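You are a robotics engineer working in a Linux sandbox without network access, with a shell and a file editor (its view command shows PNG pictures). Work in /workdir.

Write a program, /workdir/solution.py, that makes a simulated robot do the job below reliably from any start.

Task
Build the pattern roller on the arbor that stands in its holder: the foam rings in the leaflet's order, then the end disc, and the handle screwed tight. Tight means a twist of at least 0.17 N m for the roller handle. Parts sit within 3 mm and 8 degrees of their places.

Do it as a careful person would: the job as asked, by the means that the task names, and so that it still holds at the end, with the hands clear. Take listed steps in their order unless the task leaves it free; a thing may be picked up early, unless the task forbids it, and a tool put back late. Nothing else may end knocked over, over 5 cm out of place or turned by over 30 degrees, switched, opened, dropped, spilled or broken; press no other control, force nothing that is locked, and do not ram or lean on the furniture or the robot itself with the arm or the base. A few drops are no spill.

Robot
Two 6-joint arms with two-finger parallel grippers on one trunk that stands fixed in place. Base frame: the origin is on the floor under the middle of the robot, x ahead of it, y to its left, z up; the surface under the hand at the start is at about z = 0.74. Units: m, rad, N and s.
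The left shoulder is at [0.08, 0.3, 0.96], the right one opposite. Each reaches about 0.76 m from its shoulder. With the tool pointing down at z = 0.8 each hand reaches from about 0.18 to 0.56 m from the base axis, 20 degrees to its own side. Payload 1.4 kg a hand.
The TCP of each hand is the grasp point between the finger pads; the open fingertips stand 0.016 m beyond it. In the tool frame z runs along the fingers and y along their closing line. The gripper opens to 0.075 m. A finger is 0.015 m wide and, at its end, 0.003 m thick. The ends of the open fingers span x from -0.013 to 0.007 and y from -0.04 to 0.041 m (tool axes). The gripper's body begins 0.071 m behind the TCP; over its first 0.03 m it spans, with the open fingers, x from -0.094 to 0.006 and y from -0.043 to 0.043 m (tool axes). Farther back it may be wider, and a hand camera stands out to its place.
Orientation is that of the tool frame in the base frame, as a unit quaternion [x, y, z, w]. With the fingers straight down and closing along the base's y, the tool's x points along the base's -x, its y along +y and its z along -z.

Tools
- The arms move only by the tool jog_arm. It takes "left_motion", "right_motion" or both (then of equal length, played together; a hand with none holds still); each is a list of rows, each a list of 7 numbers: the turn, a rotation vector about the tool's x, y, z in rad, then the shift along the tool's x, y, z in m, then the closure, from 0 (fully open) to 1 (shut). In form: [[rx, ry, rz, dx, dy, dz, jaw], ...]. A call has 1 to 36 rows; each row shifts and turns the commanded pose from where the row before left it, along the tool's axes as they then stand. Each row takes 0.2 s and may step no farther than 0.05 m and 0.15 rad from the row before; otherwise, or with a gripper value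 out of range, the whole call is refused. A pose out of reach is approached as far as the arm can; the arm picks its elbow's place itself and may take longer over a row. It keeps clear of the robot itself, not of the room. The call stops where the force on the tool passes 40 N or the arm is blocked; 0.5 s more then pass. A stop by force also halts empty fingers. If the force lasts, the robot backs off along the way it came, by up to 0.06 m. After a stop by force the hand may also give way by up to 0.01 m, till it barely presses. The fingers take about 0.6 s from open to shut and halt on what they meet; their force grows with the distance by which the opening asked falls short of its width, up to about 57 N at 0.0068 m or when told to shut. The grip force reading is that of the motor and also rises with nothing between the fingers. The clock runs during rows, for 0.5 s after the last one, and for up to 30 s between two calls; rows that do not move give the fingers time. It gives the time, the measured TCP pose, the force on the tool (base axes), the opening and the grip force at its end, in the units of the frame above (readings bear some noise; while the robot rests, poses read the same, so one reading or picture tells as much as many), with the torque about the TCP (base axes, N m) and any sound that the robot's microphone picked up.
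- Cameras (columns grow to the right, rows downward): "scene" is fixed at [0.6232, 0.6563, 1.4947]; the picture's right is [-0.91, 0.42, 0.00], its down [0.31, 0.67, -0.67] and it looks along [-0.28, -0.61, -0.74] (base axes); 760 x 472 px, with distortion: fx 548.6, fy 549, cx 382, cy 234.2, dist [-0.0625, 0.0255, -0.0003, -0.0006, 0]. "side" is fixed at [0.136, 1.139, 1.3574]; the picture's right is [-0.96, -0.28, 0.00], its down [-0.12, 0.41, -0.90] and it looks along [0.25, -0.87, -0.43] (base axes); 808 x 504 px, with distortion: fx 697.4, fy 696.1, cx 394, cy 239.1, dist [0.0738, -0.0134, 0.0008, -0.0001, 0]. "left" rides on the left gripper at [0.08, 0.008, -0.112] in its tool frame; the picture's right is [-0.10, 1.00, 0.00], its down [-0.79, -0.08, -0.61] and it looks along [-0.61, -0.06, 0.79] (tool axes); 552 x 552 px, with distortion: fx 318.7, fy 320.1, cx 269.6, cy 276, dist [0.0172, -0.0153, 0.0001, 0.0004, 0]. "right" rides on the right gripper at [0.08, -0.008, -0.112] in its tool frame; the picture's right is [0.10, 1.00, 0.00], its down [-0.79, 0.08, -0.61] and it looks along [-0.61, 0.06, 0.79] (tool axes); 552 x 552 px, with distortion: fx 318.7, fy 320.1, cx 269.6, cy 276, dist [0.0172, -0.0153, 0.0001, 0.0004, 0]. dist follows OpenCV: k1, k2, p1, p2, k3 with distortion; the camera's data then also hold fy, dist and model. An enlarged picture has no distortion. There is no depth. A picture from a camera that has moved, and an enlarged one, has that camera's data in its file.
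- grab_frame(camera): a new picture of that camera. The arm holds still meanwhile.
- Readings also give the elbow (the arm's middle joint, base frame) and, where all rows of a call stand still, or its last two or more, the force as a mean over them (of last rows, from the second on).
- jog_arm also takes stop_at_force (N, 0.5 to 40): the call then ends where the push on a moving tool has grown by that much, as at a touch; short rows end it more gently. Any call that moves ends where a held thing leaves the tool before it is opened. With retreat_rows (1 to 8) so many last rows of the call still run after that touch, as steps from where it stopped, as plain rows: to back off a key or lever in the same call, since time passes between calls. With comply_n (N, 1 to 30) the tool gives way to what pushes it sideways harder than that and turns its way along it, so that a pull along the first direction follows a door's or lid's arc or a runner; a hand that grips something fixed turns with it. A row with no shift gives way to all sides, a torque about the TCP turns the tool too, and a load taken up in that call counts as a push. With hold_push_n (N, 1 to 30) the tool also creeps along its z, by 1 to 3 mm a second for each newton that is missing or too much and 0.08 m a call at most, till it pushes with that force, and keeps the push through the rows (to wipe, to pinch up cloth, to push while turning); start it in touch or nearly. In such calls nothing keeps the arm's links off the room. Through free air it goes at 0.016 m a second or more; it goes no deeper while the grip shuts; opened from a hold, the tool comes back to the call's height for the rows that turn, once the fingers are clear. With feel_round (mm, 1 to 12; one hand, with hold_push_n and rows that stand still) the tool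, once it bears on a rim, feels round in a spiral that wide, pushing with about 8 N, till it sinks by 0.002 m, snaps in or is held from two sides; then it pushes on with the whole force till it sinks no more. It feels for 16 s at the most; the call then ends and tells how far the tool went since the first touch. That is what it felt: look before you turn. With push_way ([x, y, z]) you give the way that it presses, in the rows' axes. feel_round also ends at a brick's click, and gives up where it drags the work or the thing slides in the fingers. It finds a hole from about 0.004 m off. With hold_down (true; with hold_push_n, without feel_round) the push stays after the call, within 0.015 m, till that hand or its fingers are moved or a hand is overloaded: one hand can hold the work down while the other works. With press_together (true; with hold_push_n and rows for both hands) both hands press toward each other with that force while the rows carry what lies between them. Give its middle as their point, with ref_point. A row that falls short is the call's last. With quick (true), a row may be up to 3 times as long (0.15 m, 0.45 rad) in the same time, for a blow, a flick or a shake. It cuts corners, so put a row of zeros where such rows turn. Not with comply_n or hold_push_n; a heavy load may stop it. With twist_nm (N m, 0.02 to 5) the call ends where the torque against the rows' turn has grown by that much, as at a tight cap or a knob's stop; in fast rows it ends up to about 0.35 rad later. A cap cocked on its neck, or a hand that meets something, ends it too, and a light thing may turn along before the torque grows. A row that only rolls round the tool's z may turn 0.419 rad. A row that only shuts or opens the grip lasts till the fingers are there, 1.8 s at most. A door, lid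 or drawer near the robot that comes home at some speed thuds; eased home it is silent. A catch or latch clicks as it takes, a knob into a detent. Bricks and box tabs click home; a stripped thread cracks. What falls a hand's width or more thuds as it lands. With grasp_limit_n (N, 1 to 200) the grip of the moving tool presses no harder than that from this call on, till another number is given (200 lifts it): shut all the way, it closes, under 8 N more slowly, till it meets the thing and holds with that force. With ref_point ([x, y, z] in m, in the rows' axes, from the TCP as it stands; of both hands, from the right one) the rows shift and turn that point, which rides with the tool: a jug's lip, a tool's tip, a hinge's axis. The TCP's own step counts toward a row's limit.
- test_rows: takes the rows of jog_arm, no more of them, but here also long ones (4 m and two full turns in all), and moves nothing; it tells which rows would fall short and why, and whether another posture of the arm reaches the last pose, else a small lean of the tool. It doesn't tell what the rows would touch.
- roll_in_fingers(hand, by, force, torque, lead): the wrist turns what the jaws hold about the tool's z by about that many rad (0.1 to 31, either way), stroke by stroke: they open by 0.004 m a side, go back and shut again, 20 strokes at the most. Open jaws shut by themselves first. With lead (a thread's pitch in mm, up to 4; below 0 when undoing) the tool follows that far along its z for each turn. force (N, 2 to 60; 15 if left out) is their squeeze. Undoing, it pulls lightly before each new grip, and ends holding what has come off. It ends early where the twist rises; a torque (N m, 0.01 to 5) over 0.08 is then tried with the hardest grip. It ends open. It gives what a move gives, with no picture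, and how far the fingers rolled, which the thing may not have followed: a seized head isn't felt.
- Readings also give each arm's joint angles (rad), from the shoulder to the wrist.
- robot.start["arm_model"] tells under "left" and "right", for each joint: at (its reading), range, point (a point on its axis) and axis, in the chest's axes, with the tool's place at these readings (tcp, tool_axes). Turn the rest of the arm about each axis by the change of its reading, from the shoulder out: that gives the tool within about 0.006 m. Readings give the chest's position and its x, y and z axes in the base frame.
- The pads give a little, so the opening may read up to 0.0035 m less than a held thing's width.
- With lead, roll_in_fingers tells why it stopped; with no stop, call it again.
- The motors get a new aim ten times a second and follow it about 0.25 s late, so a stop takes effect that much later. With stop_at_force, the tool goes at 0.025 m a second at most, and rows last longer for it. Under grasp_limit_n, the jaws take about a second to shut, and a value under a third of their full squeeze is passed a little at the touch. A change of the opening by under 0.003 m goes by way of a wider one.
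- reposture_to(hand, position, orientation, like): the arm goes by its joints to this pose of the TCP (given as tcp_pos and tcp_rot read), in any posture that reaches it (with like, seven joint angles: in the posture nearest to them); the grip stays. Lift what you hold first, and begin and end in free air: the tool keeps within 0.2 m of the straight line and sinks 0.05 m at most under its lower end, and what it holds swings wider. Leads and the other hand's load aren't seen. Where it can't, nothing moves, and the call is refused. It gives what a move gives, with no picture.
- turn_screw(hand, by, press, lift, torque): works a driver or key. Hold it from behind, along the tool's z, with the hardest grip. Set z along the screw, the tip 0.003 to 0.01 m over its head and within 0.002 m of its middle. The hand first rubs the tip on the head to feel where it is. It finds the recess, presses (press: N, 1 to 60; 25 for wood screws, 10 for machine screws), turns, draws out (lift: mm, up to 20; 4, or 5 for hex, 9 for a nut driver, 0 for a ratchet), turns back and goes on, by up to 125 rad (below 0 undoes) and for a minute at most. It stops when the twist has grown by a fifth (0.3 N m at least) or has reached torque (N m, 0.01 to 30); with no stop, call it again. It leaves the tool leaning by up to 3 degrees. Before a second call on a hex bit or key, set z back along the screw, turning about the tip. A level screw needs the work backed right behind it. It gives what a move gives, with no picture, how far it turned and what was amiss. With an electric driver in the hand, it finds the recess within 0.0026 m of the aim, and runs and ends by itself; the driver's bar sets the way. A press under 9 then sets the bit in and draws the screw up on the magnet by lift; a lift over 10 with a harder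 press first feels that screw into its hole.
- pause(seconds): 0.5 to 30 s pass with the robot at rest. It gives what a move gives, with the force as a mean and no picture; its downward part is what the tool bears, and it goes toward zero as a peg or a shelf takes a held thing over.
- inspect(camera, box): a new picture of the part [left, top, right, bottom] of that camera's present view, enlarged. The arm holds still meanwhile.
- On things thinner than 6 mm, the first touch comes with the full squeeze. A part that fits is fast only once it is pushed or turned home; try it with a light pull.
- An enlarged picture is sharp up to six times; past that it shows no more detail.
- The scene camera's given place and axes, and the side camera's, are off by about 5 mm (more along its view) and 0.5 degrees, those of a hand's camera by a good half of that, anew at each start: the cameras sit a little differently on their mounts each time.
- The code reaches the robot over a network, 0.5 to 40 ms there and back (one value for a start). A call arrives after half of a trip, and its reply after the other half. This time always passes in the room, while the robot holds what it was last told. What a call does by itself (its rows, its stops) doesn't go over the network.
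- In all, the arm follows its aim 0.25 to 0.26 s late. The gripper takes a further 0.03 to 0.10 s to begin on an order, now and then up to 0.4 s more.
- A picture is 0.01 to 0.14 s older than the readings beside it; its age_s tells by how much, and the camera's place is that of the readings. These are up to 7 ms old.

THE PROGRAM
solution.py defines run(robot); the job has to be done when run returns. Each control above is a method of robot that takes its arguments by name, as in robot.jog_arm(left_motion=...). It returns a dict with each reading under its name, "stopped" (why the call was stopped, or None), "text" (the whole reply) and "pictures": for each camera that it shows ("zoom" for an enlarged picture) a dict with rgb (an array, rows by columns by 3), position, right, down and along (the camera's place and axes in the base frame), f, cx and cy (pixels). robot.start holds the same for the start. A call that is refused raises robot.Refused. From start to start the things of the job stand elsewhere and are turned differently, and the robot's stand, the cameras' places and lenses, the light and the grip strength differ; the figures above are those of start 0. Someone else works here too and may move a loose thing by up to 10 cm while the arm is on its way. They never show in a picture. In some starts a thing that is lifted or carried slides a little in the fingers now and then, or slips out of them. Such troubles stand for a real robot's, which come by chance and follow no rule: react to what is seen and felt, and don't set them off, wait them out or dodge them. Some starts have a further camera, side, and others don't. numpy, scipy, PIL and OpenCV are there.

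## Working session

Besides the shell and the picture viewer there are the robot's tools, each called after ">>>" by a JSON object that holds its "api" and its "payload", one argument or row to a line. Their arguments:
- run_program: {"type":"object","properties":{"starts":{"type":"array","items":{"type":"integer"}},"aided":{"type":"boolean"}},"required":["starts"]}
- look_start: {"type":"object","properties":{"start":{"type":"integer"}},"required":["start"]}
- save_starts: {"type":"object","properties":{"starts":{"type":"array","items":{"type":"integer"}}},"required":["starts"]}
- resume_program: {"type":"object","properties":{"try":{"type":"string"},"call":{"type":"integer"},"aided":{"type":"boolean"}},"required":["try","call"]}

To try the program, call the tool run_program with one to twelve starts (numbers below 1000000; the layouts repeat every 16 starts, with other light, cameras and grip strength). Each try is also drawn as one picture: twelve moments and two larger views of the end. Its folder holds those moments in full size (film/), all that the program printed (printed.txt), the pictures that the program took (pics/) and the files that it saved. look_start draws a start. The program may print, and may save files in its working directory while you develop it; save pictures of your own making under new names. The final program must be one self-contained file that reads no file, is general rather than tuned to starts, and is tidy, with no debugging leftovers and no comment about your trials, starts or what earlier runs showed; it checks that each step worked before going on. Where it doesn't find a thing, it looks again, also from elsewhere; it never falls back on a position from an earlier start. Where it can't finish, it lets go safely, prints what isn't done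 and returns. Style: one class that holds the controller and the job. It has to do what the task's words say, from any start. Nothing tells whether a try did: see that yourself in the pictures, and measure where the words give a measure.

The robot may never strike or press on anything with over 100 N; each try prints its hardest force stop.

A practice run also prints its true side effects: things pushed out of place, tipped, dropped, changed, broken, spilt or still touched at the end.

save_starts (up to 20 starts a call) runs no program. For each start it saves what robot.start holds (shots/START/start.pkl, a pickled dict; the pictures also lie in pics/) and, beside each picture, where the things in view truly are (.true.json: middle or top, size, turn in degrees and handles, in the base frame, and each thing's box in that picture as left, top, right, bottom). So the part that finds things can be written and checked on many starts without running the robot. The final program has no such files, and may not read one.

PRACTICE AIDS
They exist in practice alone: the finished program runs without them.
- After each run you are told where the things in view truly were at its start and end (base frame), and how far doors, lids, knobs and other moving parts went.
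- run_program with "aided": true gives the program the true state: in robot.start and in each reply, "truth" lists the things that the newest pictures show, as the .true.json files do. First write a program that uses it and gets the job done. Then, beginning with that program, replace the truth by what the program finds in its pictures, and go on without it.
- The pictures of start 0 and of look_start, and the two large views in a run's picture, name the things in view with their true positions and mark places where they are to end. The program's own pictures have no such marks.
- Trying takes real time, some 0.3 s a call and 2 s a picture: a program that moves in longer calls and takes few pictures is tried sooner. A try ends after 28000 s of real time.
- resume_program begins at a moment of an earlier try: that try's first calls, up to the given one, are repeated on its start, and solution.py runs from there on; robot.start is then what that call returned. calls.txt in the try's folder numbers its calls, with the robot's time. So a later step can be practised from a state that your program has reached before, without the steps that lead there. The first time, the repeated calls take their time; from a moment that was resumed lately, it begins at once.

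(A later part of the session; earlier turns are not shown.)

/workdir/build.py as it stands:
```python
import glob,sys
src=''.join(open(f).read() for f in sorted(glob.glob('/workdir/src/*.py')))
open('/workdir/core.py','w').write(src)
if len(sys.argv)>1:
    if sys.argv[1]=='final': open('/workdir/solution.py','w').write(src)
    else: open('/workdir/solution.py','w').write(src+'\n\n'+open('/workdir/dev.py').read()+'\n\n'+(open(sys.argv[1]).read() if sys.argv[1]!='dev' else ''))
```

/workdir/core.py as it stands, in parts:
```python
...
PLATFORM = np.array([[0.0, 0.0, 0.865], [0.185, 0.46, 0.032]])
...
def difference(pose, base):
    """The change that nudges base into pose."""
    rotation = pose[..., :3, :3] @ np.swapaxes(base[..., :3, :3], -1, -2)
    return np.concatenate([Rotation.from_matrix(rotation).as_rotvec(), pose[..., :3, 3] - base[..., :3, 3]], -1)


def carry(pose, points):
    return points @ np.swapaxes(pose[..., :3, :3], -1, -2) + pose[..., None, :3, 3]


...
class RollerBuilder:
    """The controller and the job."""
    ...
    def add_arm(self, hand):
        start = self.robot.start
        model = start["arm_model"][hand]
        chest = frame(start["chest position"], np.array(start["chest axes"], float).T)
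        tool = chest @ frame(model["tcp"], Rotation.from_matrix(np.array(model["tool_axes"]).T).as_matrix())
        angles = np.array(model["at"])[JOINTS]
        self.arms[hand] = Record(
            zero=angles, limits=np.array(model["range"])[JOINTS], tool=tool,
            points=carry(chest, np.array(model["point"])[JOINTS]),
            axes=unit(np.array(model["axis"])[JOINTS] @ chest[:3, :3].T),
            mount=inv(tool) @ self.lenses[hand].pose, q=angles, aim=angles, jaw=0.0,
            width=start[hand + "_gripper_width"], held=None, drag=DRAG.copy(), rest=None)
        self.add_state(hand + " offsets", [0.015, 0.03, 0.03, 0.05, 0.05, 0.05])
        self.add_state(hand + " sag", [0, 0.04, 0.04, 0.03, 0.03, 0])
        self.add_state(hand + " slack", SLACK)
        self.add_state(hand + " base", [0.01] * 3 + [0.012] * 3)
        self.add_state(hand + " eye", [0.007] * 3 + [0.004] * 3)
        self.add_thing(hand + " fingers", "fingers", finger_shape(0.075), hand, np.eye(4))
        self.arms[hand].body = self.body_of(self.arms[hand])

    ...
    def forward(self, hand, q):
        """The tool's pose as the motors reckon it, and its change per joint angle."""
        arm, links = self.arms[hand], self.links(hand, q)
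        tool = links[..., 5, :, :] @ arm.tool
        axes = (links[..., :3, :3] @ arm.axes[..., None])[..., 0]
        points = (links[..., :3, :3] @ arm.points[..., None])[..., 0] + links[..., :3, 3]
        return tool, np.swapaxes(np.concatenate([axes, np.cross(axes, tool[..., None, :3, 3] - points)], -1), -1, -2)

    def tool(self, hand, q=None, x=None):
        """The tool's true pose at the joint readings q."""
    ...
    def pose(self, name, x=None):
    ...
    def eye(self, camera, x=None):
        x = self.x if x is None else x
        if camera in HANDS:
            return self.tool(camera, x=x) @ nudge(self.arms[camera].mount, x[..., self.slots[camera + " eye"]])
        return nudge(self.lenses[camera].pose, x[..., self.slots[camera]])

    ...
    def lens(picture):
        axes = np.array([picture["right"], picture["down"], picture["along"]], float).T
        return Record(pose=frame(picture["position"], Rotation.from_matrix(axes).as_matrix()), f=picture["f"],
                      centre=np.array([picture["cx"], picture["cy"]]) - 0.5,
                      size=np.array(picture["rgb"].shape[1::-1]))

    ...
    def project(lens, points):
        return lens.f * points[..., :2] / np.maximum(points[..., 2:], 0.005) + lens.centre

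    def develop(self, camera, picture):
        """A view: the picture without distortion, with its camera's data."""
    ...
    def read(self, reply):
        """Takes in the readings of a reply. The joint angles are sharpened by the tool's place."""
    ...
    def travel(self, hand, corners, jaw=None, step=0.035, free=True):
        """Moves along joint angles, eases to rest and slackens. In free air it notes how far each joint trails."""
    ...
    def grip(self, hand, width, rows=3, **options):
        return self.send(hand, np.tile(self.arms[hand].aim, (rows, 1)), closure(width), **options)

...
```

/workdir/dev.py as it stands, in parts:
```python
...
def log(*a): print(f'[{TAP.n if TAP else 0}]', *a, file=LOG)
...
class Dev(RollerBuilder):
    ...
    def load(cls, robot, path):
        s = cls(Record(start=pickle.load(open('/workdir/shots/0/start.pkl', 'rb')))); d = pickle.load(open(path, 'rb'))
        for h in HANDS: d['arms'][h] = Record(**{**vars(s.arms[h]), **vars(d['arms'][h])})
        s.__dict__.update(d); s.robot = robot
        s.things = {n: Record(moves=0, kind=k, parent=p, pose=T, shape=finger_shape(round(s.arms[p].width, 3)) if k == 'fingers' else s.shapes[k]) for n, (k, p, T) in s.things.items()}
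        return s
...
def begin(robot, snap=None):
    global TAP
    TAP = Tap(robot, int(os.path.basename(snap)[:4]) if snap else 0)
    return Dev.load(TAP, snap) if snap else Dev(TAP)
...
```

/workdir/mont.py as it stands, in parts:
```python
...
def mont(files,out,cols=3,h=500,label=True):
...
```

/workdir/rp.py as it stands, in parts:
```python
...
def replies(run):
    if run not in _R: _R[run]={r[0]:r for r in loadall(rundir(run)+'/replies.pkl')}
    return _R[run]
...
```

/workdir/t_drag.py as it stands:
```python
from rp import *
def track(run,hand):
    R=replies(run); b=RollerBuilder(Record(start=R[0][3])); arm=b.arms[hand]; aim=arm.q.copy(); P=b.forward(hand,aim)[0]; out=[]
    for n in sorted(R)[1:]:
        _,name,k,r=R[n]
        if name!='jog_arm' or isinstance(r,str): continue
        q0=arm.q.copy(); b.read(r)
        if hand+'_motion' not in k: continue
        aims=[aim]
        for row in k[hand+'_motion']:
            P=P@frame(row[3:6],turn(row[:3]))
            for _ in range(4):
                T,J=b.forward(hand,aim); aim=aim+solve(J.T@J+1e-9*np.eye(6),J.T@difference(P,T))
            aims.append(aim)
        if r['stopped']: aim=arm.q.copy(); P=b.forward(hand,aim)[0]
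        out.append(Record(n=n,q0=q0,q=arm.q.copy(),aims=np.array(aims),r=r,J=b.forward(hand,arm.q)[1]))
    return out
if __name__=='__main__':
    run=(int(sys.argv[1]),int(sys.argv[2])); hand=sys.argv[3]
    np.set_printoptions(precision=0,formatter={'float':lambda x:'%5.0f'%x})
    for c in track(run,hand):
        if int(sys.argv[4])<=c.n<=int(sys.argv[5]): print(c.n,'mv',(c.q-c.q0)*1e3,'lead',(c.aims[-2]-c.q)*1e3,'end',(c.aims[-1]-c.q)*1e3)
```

```bash
cd /workdir && python3 - <<'E'
from t_drag import *
R=replies((13,2))
print(R[15][3]['text'][:1500])
np.set_printoptions(precision=3)
for c in track((13,2),'right'):
    if c.n in (1,15):
        print(c.n); 
        b=RollerBuilder(Record(start=R[0][3]))
        print(np.c_[c.aims, b.forward('right',c.aims)[0][:,:3,3]])
print(R[247][3]['text'][:600])
print(R[0][3]['arm_model']['right'])
E
```

```text
t: 79.0
left_tcp_pos: [0.2657, 0.4745, 0.9964]
left_tcp_rot: [-0.336, 0.921, 0.067, 0.182]
left_contact_force: [0.2, -1.1, -0.7]
left_ft_torque: [-0.01, 0.03, 0.05]
left_gripper_width: 0.0749
left_grip_force: 0.1
left_joint angles: [-0.703, -0.201, 0.0, 1.946, 1.005, 1.571, -0.003]
left_elbow: [0.035, 0.2789, 1.219]
right_tcp_pos: [0.0777, -0.4735, 0.9556]
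right_tcp_rot: [0.656, 0.728, -0.13, 0.149]
right_contact_force: [-1.0, 1.6, -0.8]
right_ft_torque: [0.04, -0.04, 0.0]
right_gripper_width: 0.0749
right_grip_force: 0.0
right_joint angles: [-1.478, -0.604, 0.0, 2.347, 1.0, 1.56, -0.009]
right_elbow: [0.0479, -0.1711, 1.1772]
right joints allow a turn about the tool's z of: [2.094, -2.094]
chest position: [-0.0001, 0.0001, 0.9597]
chest axes: [[1.0, 0.0, 0.0], [0.0, 1.0, 0.0], [0.0, 0.0, 1.0]]
1
[[ 0.413  0.062  1.589  1.475  1.551  0.399  0.280 -0.181  1.023]
 [ 0.278 -0.003  1.655  1.421  1.566  0.358  0.290 -0.217  1.021]
 [ 0.150 -0.047  1.706  1.390  1.568  0.332  0.293 -0.250  1.019]
 [ 0.023 -0.091  1.756  1.358  1.569  0.305  0.292 -0.281  1.016]
 [-0.105 -0.134  1.807  1.326  1.570  0.278  0.287 -0.311  1.012]
 [-0.232 -0.178  1.858  1.295  1.572  0.252  0.278 -0.340  1.009]
 [-0.360 -0.222  1.909  1.263  1.573  0.225  0.265 -0.367  1.004]
 [-0.487 -0.266  1.959  1.231  1.574  0.198  0.250 -0.391  1.000]
 [-0.615 -0.310  2.010  1.200  1.576  0.172  0.232 -0.413  0.995]
 [-0.742 -0.354  2.061  1.168  1.577  0.145  0.212 -0.432  0.990]
 [-0.870 -0.398  2.111  1.136  1.578  0.118  0.190 -0.447  0.985]
 [-0.997 -0.441  2.162  1.105  1.580  0.092  0.166 -0.459  0.979]
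 [-1.125 -0.485  2.213  1.073  1.581  0.065  0.142 -0.468  0.973]
 [-1.252 -0.529  2.264  1.041  1.582  0.038  0.117 -0.474  0.967]
 [-1.380 -0.573  2.314  1.010  1.584  0.012  0.093 -0.476  0.960]
 [-1.437 -0.593  2.337  0.995  1.584 -0.000  0.082 -0.476  0.957]
 [-1.471 -0.605  2.351  0.987  1.584 -0.008  0.075 -0.476  0.955]
 [-1.492 -0.612  2.359  0.982  1.585 -0.012  0.071 -0.476  0.954]
 [-1.502 -0.615  2.363  0.979  1.585 -0.014  0.069 -0.476  0.954]
 [-1.507 -0.617  2.365  0.978  1.585 -0.015  0.068 -0.475  0.953]
 [-1.507 -0.617  2.365  0.978  1.585 -0.015  0.068 -0.475  0.953]
 [-1.507 -0.617  2.365  0.978  1.585 -0.015  0.068 -0.475  0.953]
 [-1.500 -0.601  2.345  1.001  1.570  0.000  0.073 -0.474  0.956]]
15
[[ 0.350  0.185  1.754  0.752  1.086 -0.889  0.417 -0.119  0.961]
 [ 0.312  0.156  1.774  0.768  1.108 -0.862  0.415 -0.139  0.964]
 [ 0.273  0.126  1.795  0.784  1.129 -0.835  0.413 -0.158  0.966]
 [ 0.202  0.096  1.818  0.794  1.148 -0.801  0.413 -0.187  0.967]
 [ 0.131  0.066  1.840  0.803  1.166 -0.767  0.412 -0.216  0.969]
 [ 0.059  0.037  1.863  0.813  1.184 -0.733  0.408 -0.244  0.970]
 [-0.012  0.007  1.886  0.822  1.203 -0.699  0.402 -0.270  0.971]
 [-0.083 -0.023  1.909  0.832  1.221 -0.665  0.394 -0.296  0.972]
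 [-0.154 -0.052  1.931  0.842  1.239 -0.631  0.384 -0.320  0.973]
 [-0.226 -0.082  1.954  0.851  1.258 -0.597  0.373 -0.343  0.973]
 [-0.297 -0.112  1.977  0.861  1.276 -0.563  0.360 -0.364  0.974]
 [-0.368 -0.141  2.000  0.870  1.294 -0.528  0.345 -0.384  0.974]
 [-0.439 -0.171  2.022  0.880  1.312 -0.494  0.330 -0.402  0.974]
 [-0.511 -0.201  2.045  0.890  1.331 -0.460  0.313 -0.418  0.974]
 [-0.582 -0.230  2.068  0.899  1.349 -0.426  0.296 -0.432  0.973]
 [-0.653 -0.260  2.091  0.909  1.367 -0.392  0.278 -0.445  0.973]
 [-0.724 -0.290  2.113  0.919  1.386 -0.358  0.259 -0.455  0.972]
 [-0.796 -0.319  2.136  0.928  1.404 -0.324  0.241 -0.464  0.971]
 [-0.867 -0.349  2.159  0.938  1.422 -0.290  0.222 -0.471  0.970]
 [-0.938 -0.379  2.181  0.947  1.441 -0.256  0.203 -0.477  0.969]
 [-1.009 -0.409  2.204  0.957  1.459 -0.222  0.184 -0.480  0.967]
 [-1.081 -0.438  2.227  0.967  1.477 -0.188  0.166 -0.482  0.965]
 [-1.152 -0.468  2.250  0.976  1.495 -0.154  0.148 -0.483  0.964]
 [-1.223 -0.498  2.272  0.986  1.514 -0.120  0.130 -0.482  0.961]
 [-1.295 -0.527  2.295  0.995  1.532 -0.086  0.114 -0.479  0.959]
 [-1.366 -0.557  2.318  1.005  1.550 -0.052  0.098 -0.476  0.957]
 [-1.437 -0.587  2.341  1.015  1.569 -0.018  0.083 -0.471  0.954]
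 [-1.469 -0.600  2.351  1.019  1.577 -0.003  0.076 -0.468  0.953]
 [-1.488 -0.608  2.357  1.022  1.582  0.007  0.072 -0.466  0.952]
 [-1.500 -0.613  2.361  1.023  1.585  0.012  0.070 -0.465  0.952]
 [-1.505 -0.616  2.362  1.023  1.586  0.015  0.069 -0.465  0.952]
 [-1.508 -0.617  2.362  1.024  1.586  0.016  0.069 -0.465  0.952]
 [-1.508 -0.617  2.362  1.024  1.586  0.016  0.069 -0.465  0.952]
 [-1.508 -0.617  2.362  1.024  1.586  0.016  0.069 -0.465  0.952]
 [-1.499 -0.601  2.343  1.001  1.569 -0.000  0.073 -0.474  0.956]]
t: 565.2
left_tcp_pos: [0.266, 0.4756, 0.9991]
left_tcp_rot: [-0.339, 0.919, 0.069, 0.188]
left_contact_force: [-0.1, -0.1, 0.4]
left_ft_torque: [-0.01, 0.05, 0.03]
left_gripper_width: 0.0597
left_grip_force: 0.0
left_joint angles: [-0.707, -0.208, 0.0, 1.943, 1.004, 1.569, 0.0]
left_elbow: [0.034, 0.2779, 1.2179]
right_tcp_pos: [0.0707, -0.4719, 0.9655]
right_tcp_rot: [0.677, 0.701, -0.155, 0.159]
right_contact_force: [0.6, -2.5, 2.5]
right_ft_torque: [-0.13, -0.09, 0.1]
right_gripper_width: 0.0679
right_grip_force: 0.2
right_joint angles: [-1.499, -0.663, 0.0, 2.342, 1.014, 1.588, 0.033]
rig
{'at': [0.4126, 0.06196, 0.0, 1.58912, 1.47463, 1.55055, 0.39933], 'range': [[-2.58309, 3.01942], [-1.53589, 2.05949], [0.0, 0.0], [0.03491, 3.05433], [-1.53589, 1.53589], [0.03491, 3.10669], [-2.05949, 2.05949]], 'point': [[0.06, -0.3, -0.0409], [0.0783, -0.292, 0.0], [0.0783, -0.292, 0.0], [0.0933, -0.2854, 0.2635], [0.3214, -0.1855, 0.3036], [0.3587, -0.1692, 0.2303], [0.3227, -0.1842, 0.1944]], 'axis': [[0.0, 0.0, 1.0], [-0.401, 0.9161, 0.0], [0.0, 0.0, 0.0], [-0.401, 0.9161, 0.0], [-0.401, 0.9161, 0.0], [-0.9159, -0.401, -0.0159], [0.0065, 0.0249, -0.9997]], 'slides': [False, False, False, False, False, False, False], 'tcp': [0.2796, -0.1815, 0.0631], 'tool_axes':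 [[-0.9999, -0.0134, -0.0068], [-0.0136, 0.9996, 0.0248], [0.0065, 0.0249, -0.9997]]}
```

```bash
cd /workdir && ls runs/013_start4 runs/013_start4/film | head -40; ls shots/4/pics; cat mont.py
```

```text
runs/013_start4:
calls.txt
dbg
film
film.png
log.txt
pics
printed.txt
replies.pkl
snap
solution.py

runs/013_start4/film:
00_0s.png
01_46s.png
02_64s.png
03_82s.png
04_99s.png
05_120s.png
06_138s.png
07_169s.png
08_201s.png
09_237s.png
10_293s.png
11_336s.png
000_left.json
000_left.png
000_left.true.json
000_right.json
000_right.png
000_right.true.json
000_scene.json
000_scene.png
000_scene.true.json
000_side.json
000_side.png
000_side.true.json
import sys,cv2,numpy as np
def mont(files,out,cols=3,h=500,label=True):
    ims=[]
    for f in files:
        im=cv2.imread(f) if isinstance(f,str) else f
        im=cv2.resize(im,(int(im.shape[1]*h/im.shape[0]),h),interpolation=cv2.INTER_AREA if im.shape[0]>h else cv2.INTER_CUBIC)
        if label and isinstance(f,str): cv2.putText(im,f.split('/')[-1][:-4],(5,18),0,0.6,(0,255,255),1)
        ims.append(im)
    rows=[np.hstack(ims[i:i+cols]) for i in range(0,len(ims),cols)]
    W=max(r.shape[1] for r in rows)
    cv2.imwrite(out,np.vstack([np.pad(r,((0,0),(0,W-r.shape[1]),(0,0))) for r in rows]))
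if __name__=='__main__':
    mont([f for f in sys.argv[3:] if __import__("os").path.exists(f)],'/workdir/tmp/m.png',int(sys.argv[1]),int(sys.argv[2]))
```

```bash
cd /workdir && python3 - <<'E'
from rp import *
from mont import mont
ims=[]
for st in (4,7):
    S=pickle.load(open(f'shots/{st}/start.pkl','rb'))
    b=RollerBuilder(Record(start=S))
    for cam in b.fixed_cameras:
        v=b.develop(cam,S['pictures'][cam]); im=cv2.resize(v.rgb[...,::-1],None,fx=1.5,fy=1.5,interpolation=cv2.INTER_CUBIC)
        c=np.array(list(itertools.product((-1,1),repeat=3)))
        P=b.project(v,carry(inv(b.eye(cam)),PLATFORM[0]+c*PLATFORM[1]))*1.5
        for i in range(8):
            for j in range(i):
                if (c[i]!=c[j]).sum()==1: cv2.line(im,tuple(P[i].astype(int).tolist()),tuple(P[j].astype(int).tolist()),(0,255,0),1)
        ims.append(im)
mont(ims,'tmp/m.png',2,600)
E
```

```text
(no output)
```

View /workdir/tmp/m.png

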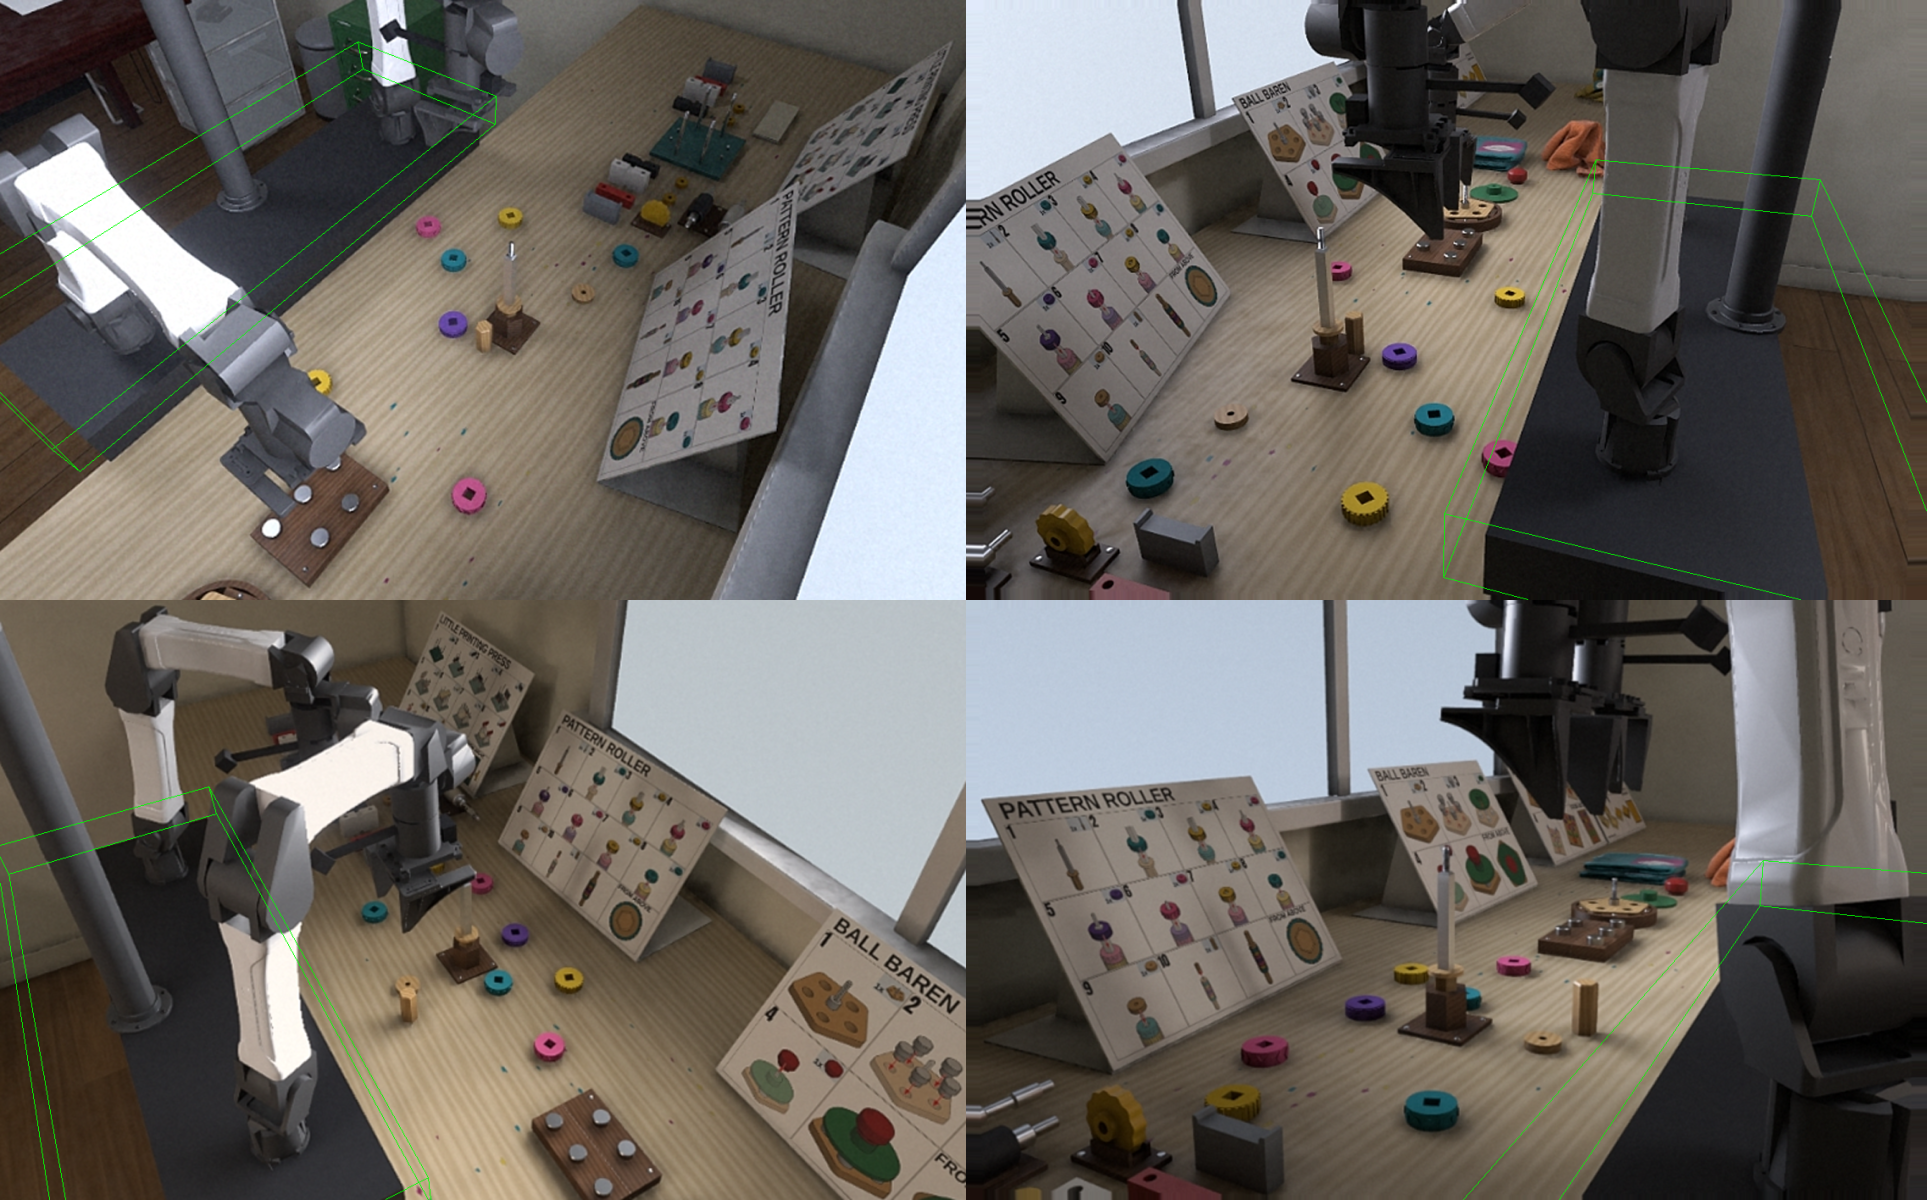

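```bash
cd /workdir && python3 - <<'E'
from rp import *
np.set_printoptions(precision=3)
def ray(st,cam,u,v):
    S=pickle.load(open(f'shots/{st}/start.pkl','rb')); L=RollerBuilder.lens(S['pictures'][cam]); k=L.size[1]/600
    d=L.pose[:3,:3]@np.r_[(np.array([u,v])*k-L.centre)/L.f,1]; return L.pose[:3,3],d
def at(r,z): return r[0]+r[1]*(z-r[0][2])/r[1][2]
for z in (0.84,0.85,0.86,0.87,0.88,0.89):
    print(z,at(ray(4,'side',1486-966,533),z),at(ray(4,'scene',95,441),z),at(ray(7,'scene',415,595),z),at(ray(4,'side',1826-966,598),z),'mast',at(ray(4,'side',1746-966,315),z),at(ray(4,'scene',242,196),z),at(ray(7,'scene',140,410),z))
E
```

```text
0.84 [0.164 0.414 0.840] [ 0.168 -0.425  0.840] [ 0.173 -0.443  0.840] [-0.087  0.397  0.840] mast [-0.056 -0.039  0.840] [-0.056  0.004  0.840] [-0.048  0.012  0.840]
0.85 [0.162 0.423 0.850] [ 0.176 -0.425  0.850] [ 0.171 -0.448  0.850] [-0.084  0.407  0.850] mast [-0.053 -0.019  0.850] [-0.044 -0.002  0.850] [-0.047  0.002  0.850]
0.86 [0.160 0.433 0.860] [ 0.185 -0.425  0.860] [ 0.169 -0.453  0.860] [-0.080  0.417  0.860] mast [-0.050  0.001  0.860] [-0.032 -0.008  0.860] [-0.046 -0.009  0.860]
0.87 [0.158 0.442 0.870] [ 0.193 -0.425  0.870] [ 0.168 -0.458  0.870] [-0.076  0.427  0.870] mast [-0.047  0.021  0.870] [-0.021 -0.013  0.870] [-0.045 -0.019  0.870]
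0.88 [0.156 0.452 0.880] [ 0.202 -0.425  0.880] [ 0.166 -0.463  0.880] [-0.073  0.437  0.880] mast [-0.044  0.040  0.880] [-0.009 -0.019  0.880] [-0.045 -0.029  0.880]
0.89 [0.154 0.461 0.890] [ 0.211 -0.425  0.890] [ 0.164 -0.468  0.890] [-0.069  0.447  0.890] mast [-0.041  0.060  0.890] [ 0.003 -0.025  0.890] [-0.044 -0.040  0.890]
```

```bash
cd /workdir && cat sub.py && cat > x4.py <<'E'
def run(robot):
    b = begin(robot); b.read(robot.start); h = 'right'; arm = b.arms[h]
    def lag(tag): log(tag, (arm.aim - arm.q) * 1e3, b.reply['t'])
    def rebase():
        P = b.forward(h, arm.aim)[0]
        try:
            r = b.robot.reposture_to(hand=h, position=P[:3, 3].tolist(), orientation=Rotation.from_matrix(P[:3, :3]).as_quat().tolist(), like=np.insert(arm.aim, 2, 0).tolist())
            b.read(r); log(r['text'][-400:])
        except b.robot.Refused as e: log('refused', e)
    A = np.array([-0.7, -0.2, 1.95, 1.0, 1.57, 0]); B = np.array([-0.3, 0.3, 1.5, 0.8, 1.4, 0.3]); C = np.array([-0.2, 0.55, 1.6, 0.6, 1.57, 0.0])
    for goal in (A, B, C, B, A):
        b.travel(h, [goal]); lag('travel'); log(b.tool(h)[:3, 3] * 1e3)
        b.read(b.robot.jog_arm(right_motion=[[0.03, 0.03, 0.03, 0.0, 0.015, -0.01, 0]])); lag('offset')
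        rebase(); lag('rebased')
        rebase(); lag('rebased again')
        b.grip(h, 0.075); lag('still')
    for goal in (B, C, B, A): b.travel(h, [goal]); lag('travel')
    for lean in (-0.3, -0.4, -0.5, -0.55, -0.6, -0.65, -0.7):
        q = np.array([-0.7, lean, 1.75 - lean, 1.0, 1.57, 0]); P = b.forward(h, np.array([arm.aim, q]))[0]
        r = b.robot.test_rows(right_motion=[np.r_[difference(inv(P[0]) @ P[1], np.eye(4)), 0].tolist()]); log(lean, r['text'][:300], list(r))
E
python3 build.py x4.py
```

```text
def sub(f,*pairs):
    f='/workdir/'+(f if f in('dev.py','rp.py') else 'src/'+f); s=open(f).read()
    for a,b in zip(pairs[::2],pairs[1::2]):
        assert s.count(a)>=1,(f,a); s=s.replace(a,b)
    open(f,'w').write(s)
def meth(f,name,text):
    """replace a method (or append if absent)"""
    import re
    f='/workdir/src/'+f; s=open(f).read(); m=re.search(r'^(    @staticmethod\n)?    def '+name+r'\(.*?(?=^    def |^    @|^    # -----|^\S|\Z)',s,re.S|re.M)
    tail=m.group(0)[len(m.group(0).rstrip('\n')):]
    open(f,'w').write(s[:m.start()]+(text.strip('\n')+tail if text else '')+s[m.end():])
```

>>> {"api": "run_program", "payload": {
  "starts": [2],
  "aided": true
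}}

```text
start 2: the program ran to its end; ended at 47 s after 36 calls; force stops 0; side effects: none; picture: runs/014_start2/film.png
truly, at the start (base frame, m): dotted ring middle [0.6, -0.126, 0.748], turned -56.0 degrees; ribbed ring middle [0.496, -0.26, 0.748], turned 24.0 degrees; diamond pattern ring middle [0.373, 0.114, 0.748], turned -179.0 degrees; striped ring middle [0.46, -0.095, 0.748], turned -25.0 degrees; diamond pattern ring middle [0.589, -0.039, 0.748], turned -144.0 degrees; ribbed ring middle [0.393, 0.012, 0.748], turned -173.0 degrees; dotted ring middle [0.266, -0.091, 0.748], turned -81.0 degrees; end disc middle [0.342, -0.08, 0.745], turned -16.0 degrees; roller handle middle [0.495, -0.189, 0.77], turned -33.0 degrees; roller arbor middle [0.46, 0.0, 0.847], turned -90.0 degrees; ball castor middle [0.4, -0.354, 0.759], turned 90.0 degrees; ball castor middle [0.4, -0.41, 0.759], turned 90.0 degrees; ball castor middle [0.46, -0.382, 0.759], turned 90.0 degrees; ball castor middle [0.4, -0.466, 0.759], turned 90.0 degrees; ball castor middle [0.46, -0.438, 0.759], turned 90.0 degrees; bed rest middle [0.455, 0.34, 0.763], turned 0.0 degrees
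truly, at the end (base frame, m): dotted ring middle [0.6, -0.126, 0.748], turned -56.0 degrees; ribbed ring middle [0.496, -0.26, 0.748], turned 24.0 degrees; diamond pattern ring middle [0.373, 0.114, 0.748], turned -179.0 degrees; striped ring middle [0.46, -0.095, 0.748], turned -25.0 degrees; diamond pattern ring middle [0.589, -0.039, 0.748], turned -144.0 degrees; ribbed ring middle [0.393, 0.012, 0.748], turned -173.0 degrees; dotted ring middle [0.266, -0.091, 0.748], turned -81.0 degrees; end disc middle [0.342, -0.08, 0.745], turned -16.0 degrees; roller handle middle [0.495, -0.189, 0.77], turned -33.0 degrees; ball castor middle [0.4, -0.466, 0.759], turned 90.0 degrees; ball castor middle [0.4, -0.41, 0.759], turned 90.0 degrees; ball castor middle [0.4, -0.354, 0.759], turned 90.0 degrees; roller arbor middle [0.46, 0.0, 0.847], turned -90.0 degrees; ball castor middle [0.46, -0.438, 0.759], turned 90.0 degrees; ball castor middle [0.46, -0.382, 0.759], turned 90.0 degrees; baren sole middle [0.45, -0.6, 0.784], turned -90.0 degrees
```

```bash
cd /workdir && grep -v -E '^(right|left|chest)' runs/014_start2/log.txt | cut -c1-260 | head -70
```

```text
[1]    travel right 1 err [ 1.8  2.3 -3.0  3.7 -0.9 -0.1] [0.3 0.6 0.1] mv 
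[1] travel [-1.8 -3.7 -1.5 -3.2  0.4  0.1] 4.4
[1] [ 267.3 -473.3  995.1]
[2] offset [-67.4  -5.9  41.5 -38.0 -29.8 -72.0] 5.1
[3] , -0.4727, 0.9989]
[3] rebased [ -6.5  -4.1  15.9 -32.4 -23.9 -26.0] 5.9
[4] 52, -0.4735, 0.9993]
[4] rebased again [ -6.4  -4.0  15.7 -24.7 -18.8 -15.9] 6.6
[5] still [ -6.4  -4.0  15.5 -24.8 -18.9 -15.8] 7.7
[6]    travel right 1 err [-2.5  1.3  0.4  4.8  8.1 -1.9] [-1.6 -2.1 -1.4] mv 
[6] travel [ 2.2 -3.7 -4.4 -4.8 -7.1  2.0] 11.2
[6] [ 486.9 -391.3  989.7]
[7] offset [-34.6  -5.8  72.2 -57.2 -18.1 -35.1] 12.0
[8]  -0.3879, 0.9951]
[8] rebased [ -6.0  -4.2  21.3 -42.9 -16.4 -23.0] 12.8
[9] 73, -0.3894, 0.9948]
[9] rebased again [ -4.6  -3.9  16.3 -26.0 -16.1 -14.0] 13.5
[10] still [ -4.5  -4.0  15.8 -24.4 -16.2 -13.9] 14.6
[11]    travel right 1 err [-4.5 -4.8 10.5 -3.0 -7.8  1.8] [-2.3 -0.2 -0.8] mv 
[11] travel [  3.9   2.1 -15.5   2.2   6.8  -1.5] 17.5
[11] [ 495.8 -388.5  861.1]
[12] offset [-43.2   1.8  10.2 -32.7 -21.2 -48.7] 18.3
[13] 5, -0.3883, 0.8666]
[13] rebased [ -4.6   2.1   8.7 -32.4 -19.3 -25.6] 19.0
[14]  -0.3898, 0.8674]
[14] rebased again [ -3.3   2.2   8.8 -18.5 -19.1 -13.7] 19.7
[15] still [ -3.2   2.1   8.6 -18.6 -19.1 -13.7] 20.9
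[16]    travel right 1 err [ 6.4 -1.8 -5.7 -0.8  7.2  1.9] [1.7 1.3 2.5] mv 
[16] travel [-5.7 -0.1  1.3  0.5 -7.0 -1.9] 23.8
[16] [ 490.2 -387.9  993.6]
[17] offset [-34.1  -1.8  69.9 -60.1 -16.9 -39.0] 24.5
[18] 843, -0.3861, 0.9933]
[18] rebased [ -7.6  -1.6  11.8 -38.4 -15.0 -19.0] 25.3
[19] 4, -0.3879, 0.9945]
[19] rebased again [ -6.1  -1.3  11.1 -22.2 -15.0 -12.0] 26.0
[20] still [ -6.0  -0.3  10.4 -22.3 -15.1 -12.0] 27.1
[21]    travel right 1 err [ 4.5 -6.1  6.8 -5.1 -5.7  1.9] [ 1.0  2.1 -0.3] mv 
[21] travel [ -4.8   5.0 -11.1   4.0   4.0  -2.1] 30.7
[21] [ 268.0 -471.8  994.6]
[22] offset [-71.5   3.0  27.9 -32.0 -29.2 -72.2] 31.4
[23]  -0.4723, 1.0017]
[23] rebased [-10.9   3.2  18.9 -32.3 -27.0 -31.2] 32.1
[24] 66, -0.473, 1.0007]
[24] rebased again [ -7.0   3.3  14.0 -22.3 -14.9 -12.3] 32.9
[25] still [ -6.9   3.3  13.8 -22.3 -14.9 -12.2] 34.0
[26]    travel right 1 err [-2.4  7.1 -0.9 -0.9  3.2  0.0] [ 0.3 -1.7 -2.7] mv 
[26] travel [ 1.4 -7.6 -4.5  1.4 -2.5 -0.5] 37.5
[27]    travel right 1 err [ 0.2 -0.2  0.4 -2.4 -0.8  0.1] [0.5 0.2 0.1] mv 
[27] travel [-0.8 -1.4 -5.6  3.0  0.3 -0.6] 40.5
[28]    travel right 1 err [ 1.0 -0.3  2.6  0.8  3.3 -1.9] [-0.8  0.1 -1.0] mv 
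[28] travel [-1.6 -1.2 -7.9  0.1 -3.7  1.3] 43.4
[29]    travel right 1 err [ 1.9  0.7 -6.2  0.2 -2.9 -4.9] [ 1.6 -0.3  1.7] mv 
[29] travel [-2.7 -1.8  0.6 -0.4  1.2  4.6] 46.9
[30] TEXT None ['every row is in reach']
[30] -0.3 every row is in reach ['stopped', 'text', 'every row is in reach', 'truth', 'pictures']
[31] TEXT None ['every row is in reach']
[31] -0.4 every row is in reach ['stopped', 'text', 'every row is in reach', 'truth', 'pictures']
[32] TEXT None ['every row is in reach']
[32] -0.5 every row is in reach ['stopped', 'text', 'every row is in reach', 'truth', 'pictures']
[33] TEXT None ['every row is in reach']
[33] -0.55 every row is in reach ['stopped', 'text', 'every row is in reach', 'truth', 'pictures']
[34] TEXT None ['every row is in reach']
[34] -0.6 every row is in reach ['stopped', 'text', 'every row is in reach', 'truth', 'pictures']
[35] TEXT None ["right hand would fall short: row 1 (row 1: the arm would meet the robot's body; short by 0.011 m and 0.0 rad; no clear posture reaches the last pose from here; it does with the tool turned by [-0.017, 0.244, -0.07] rad about the base axes)"]
[35] -0.65 right hand would fall short: row 1 (row 1: the arm would meet the robot's body; short by 0.011 m and 0.0 rad; no clear posture reaches the last pose from here; it does with the tool turned by [-0.017, 0.244, -0.07] rad about the base axes) ['stopped
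[36] TEXT None ["right hand would fall short: row 1 (row 1: the arm would meet the robot's body; short by 0.025 m and 0.0 rad; no clear posture reaches the last pose from here; it does with the tool turned by [-0.017, 0.244, -0.07] rad about the base axes)"]
[36] -0.7 right hand would fall short: row 1 (row 1: the arm would meet the robot's body; short by 0.025 m and 0.0 rad; no clear posture reaches the last pose from here; it does with the tool turned by [-0.017, 0.244, -0.07] rad about the base axes) ['stopped'
```

```bash
cd /workdir && cat summ.py; python3 summ.py 13 | cut -c1-250 | head -40
```

```text
import sys,glob,re,os
for d in sorted(glob.glob(f'/workdir/runs/{int(sys.argv[1]):03d}_*'),key=lambda d:int(d.split('start')[1])):
    L=open(d+'/log.txt').read()
    parts=re.split(r'\[\d+\] >> fetch ',L)[1:]
    print(os.path.basename(d),(re.findall(r'\[\d+\] END.*',L) or ['-'])[0],'| lineups',' '.join(f"{p[:3]}{p.count('>> line_up')}"+'d'*p.count('>> set_down')+'p'*(p.count('>> pick')-1)+'h'*p.count('>> hunt') for p in parts))
    if len(sys.argv)>2:
        for l in re.findall(r'STROKE .*',L)[-2:]: print('     ',l[:150])
013_start2 [291] END 210 MB t=679.0 real=1018 cpu=219 | lineups dot0 dot1d dot1 rib1d rib1 dia1 str0d str0ph str0ph str0 str0
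013_start3 [369] END 215 MB t=848.6 real=1413 cpu=280 | lineups dot1 rib1 dia1 str0 str2 dia2 rib2 dot2 dis1 han1
013_start4 [145] END 215 MB t=335.6 real=539 cpu=97 | lineups dot1 rib5 dia1 str1 dia0 dia0 dia0 dia0 dia0
013_start5 [312] END 207 MB t=744.2 real=1122 cpu=100 | lineups dot1 rib1 dia1 str1 dia1 rib1 dot1 dis1 han1
013_start6 [791] END 205 MB t=1464.7 real=1779 cpu=161 | lineups dot3 rib1 dia2 str3 dia1 rib1 dot0 dot7 dis1 han1
013_start7 [2078] END 227 MB t=3558.7 real=3332 cpu=487 | lineups dot10d dot4 rib10d rib0d rib0 rib2 dia1 str1 dia1 rib1 dot2 dis1 han0pppphhhh han0pppphhhh han0h han0h han0h
013_start8 [360] END 204 MB t=852.9 real=1266 cpu=134 | lineups dot1 rib2 dia1 str1 dia1 rib1 dot1 dis1 han1dp
013_start9 [395] END 209 MB t=868.8 real=1206 cpu=135 | lineups dot4 rib1 dia1 str4 dia3 rib1 dot1 dis1 han1
013_start10 [342] END 205 MB t=766.3 real=1137 cpu=116 | lineups dot1 rib1 dia1 str2 dia2 rib2 dot1 dis1 han1
013_start11 [428] END 207 MB t=926.5 real=1313 cpu=165 | lineups dot1 rib2 dia1 str1 dia7 rib2 dot2 dis1 han1dp
013_start13 [413] END 204 MB t=945.2 real=1352 cpu=123 | lineups dot1 rib1 dia1 str1 dia2 rib1 dot1 dis1 han1
013_start14 [334] END 217 MB t=764.1 real=1135 cpu=127 | lineups dot1 rib1 dia1 str1 dia3 rib2 dot1 dis1 han1
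```

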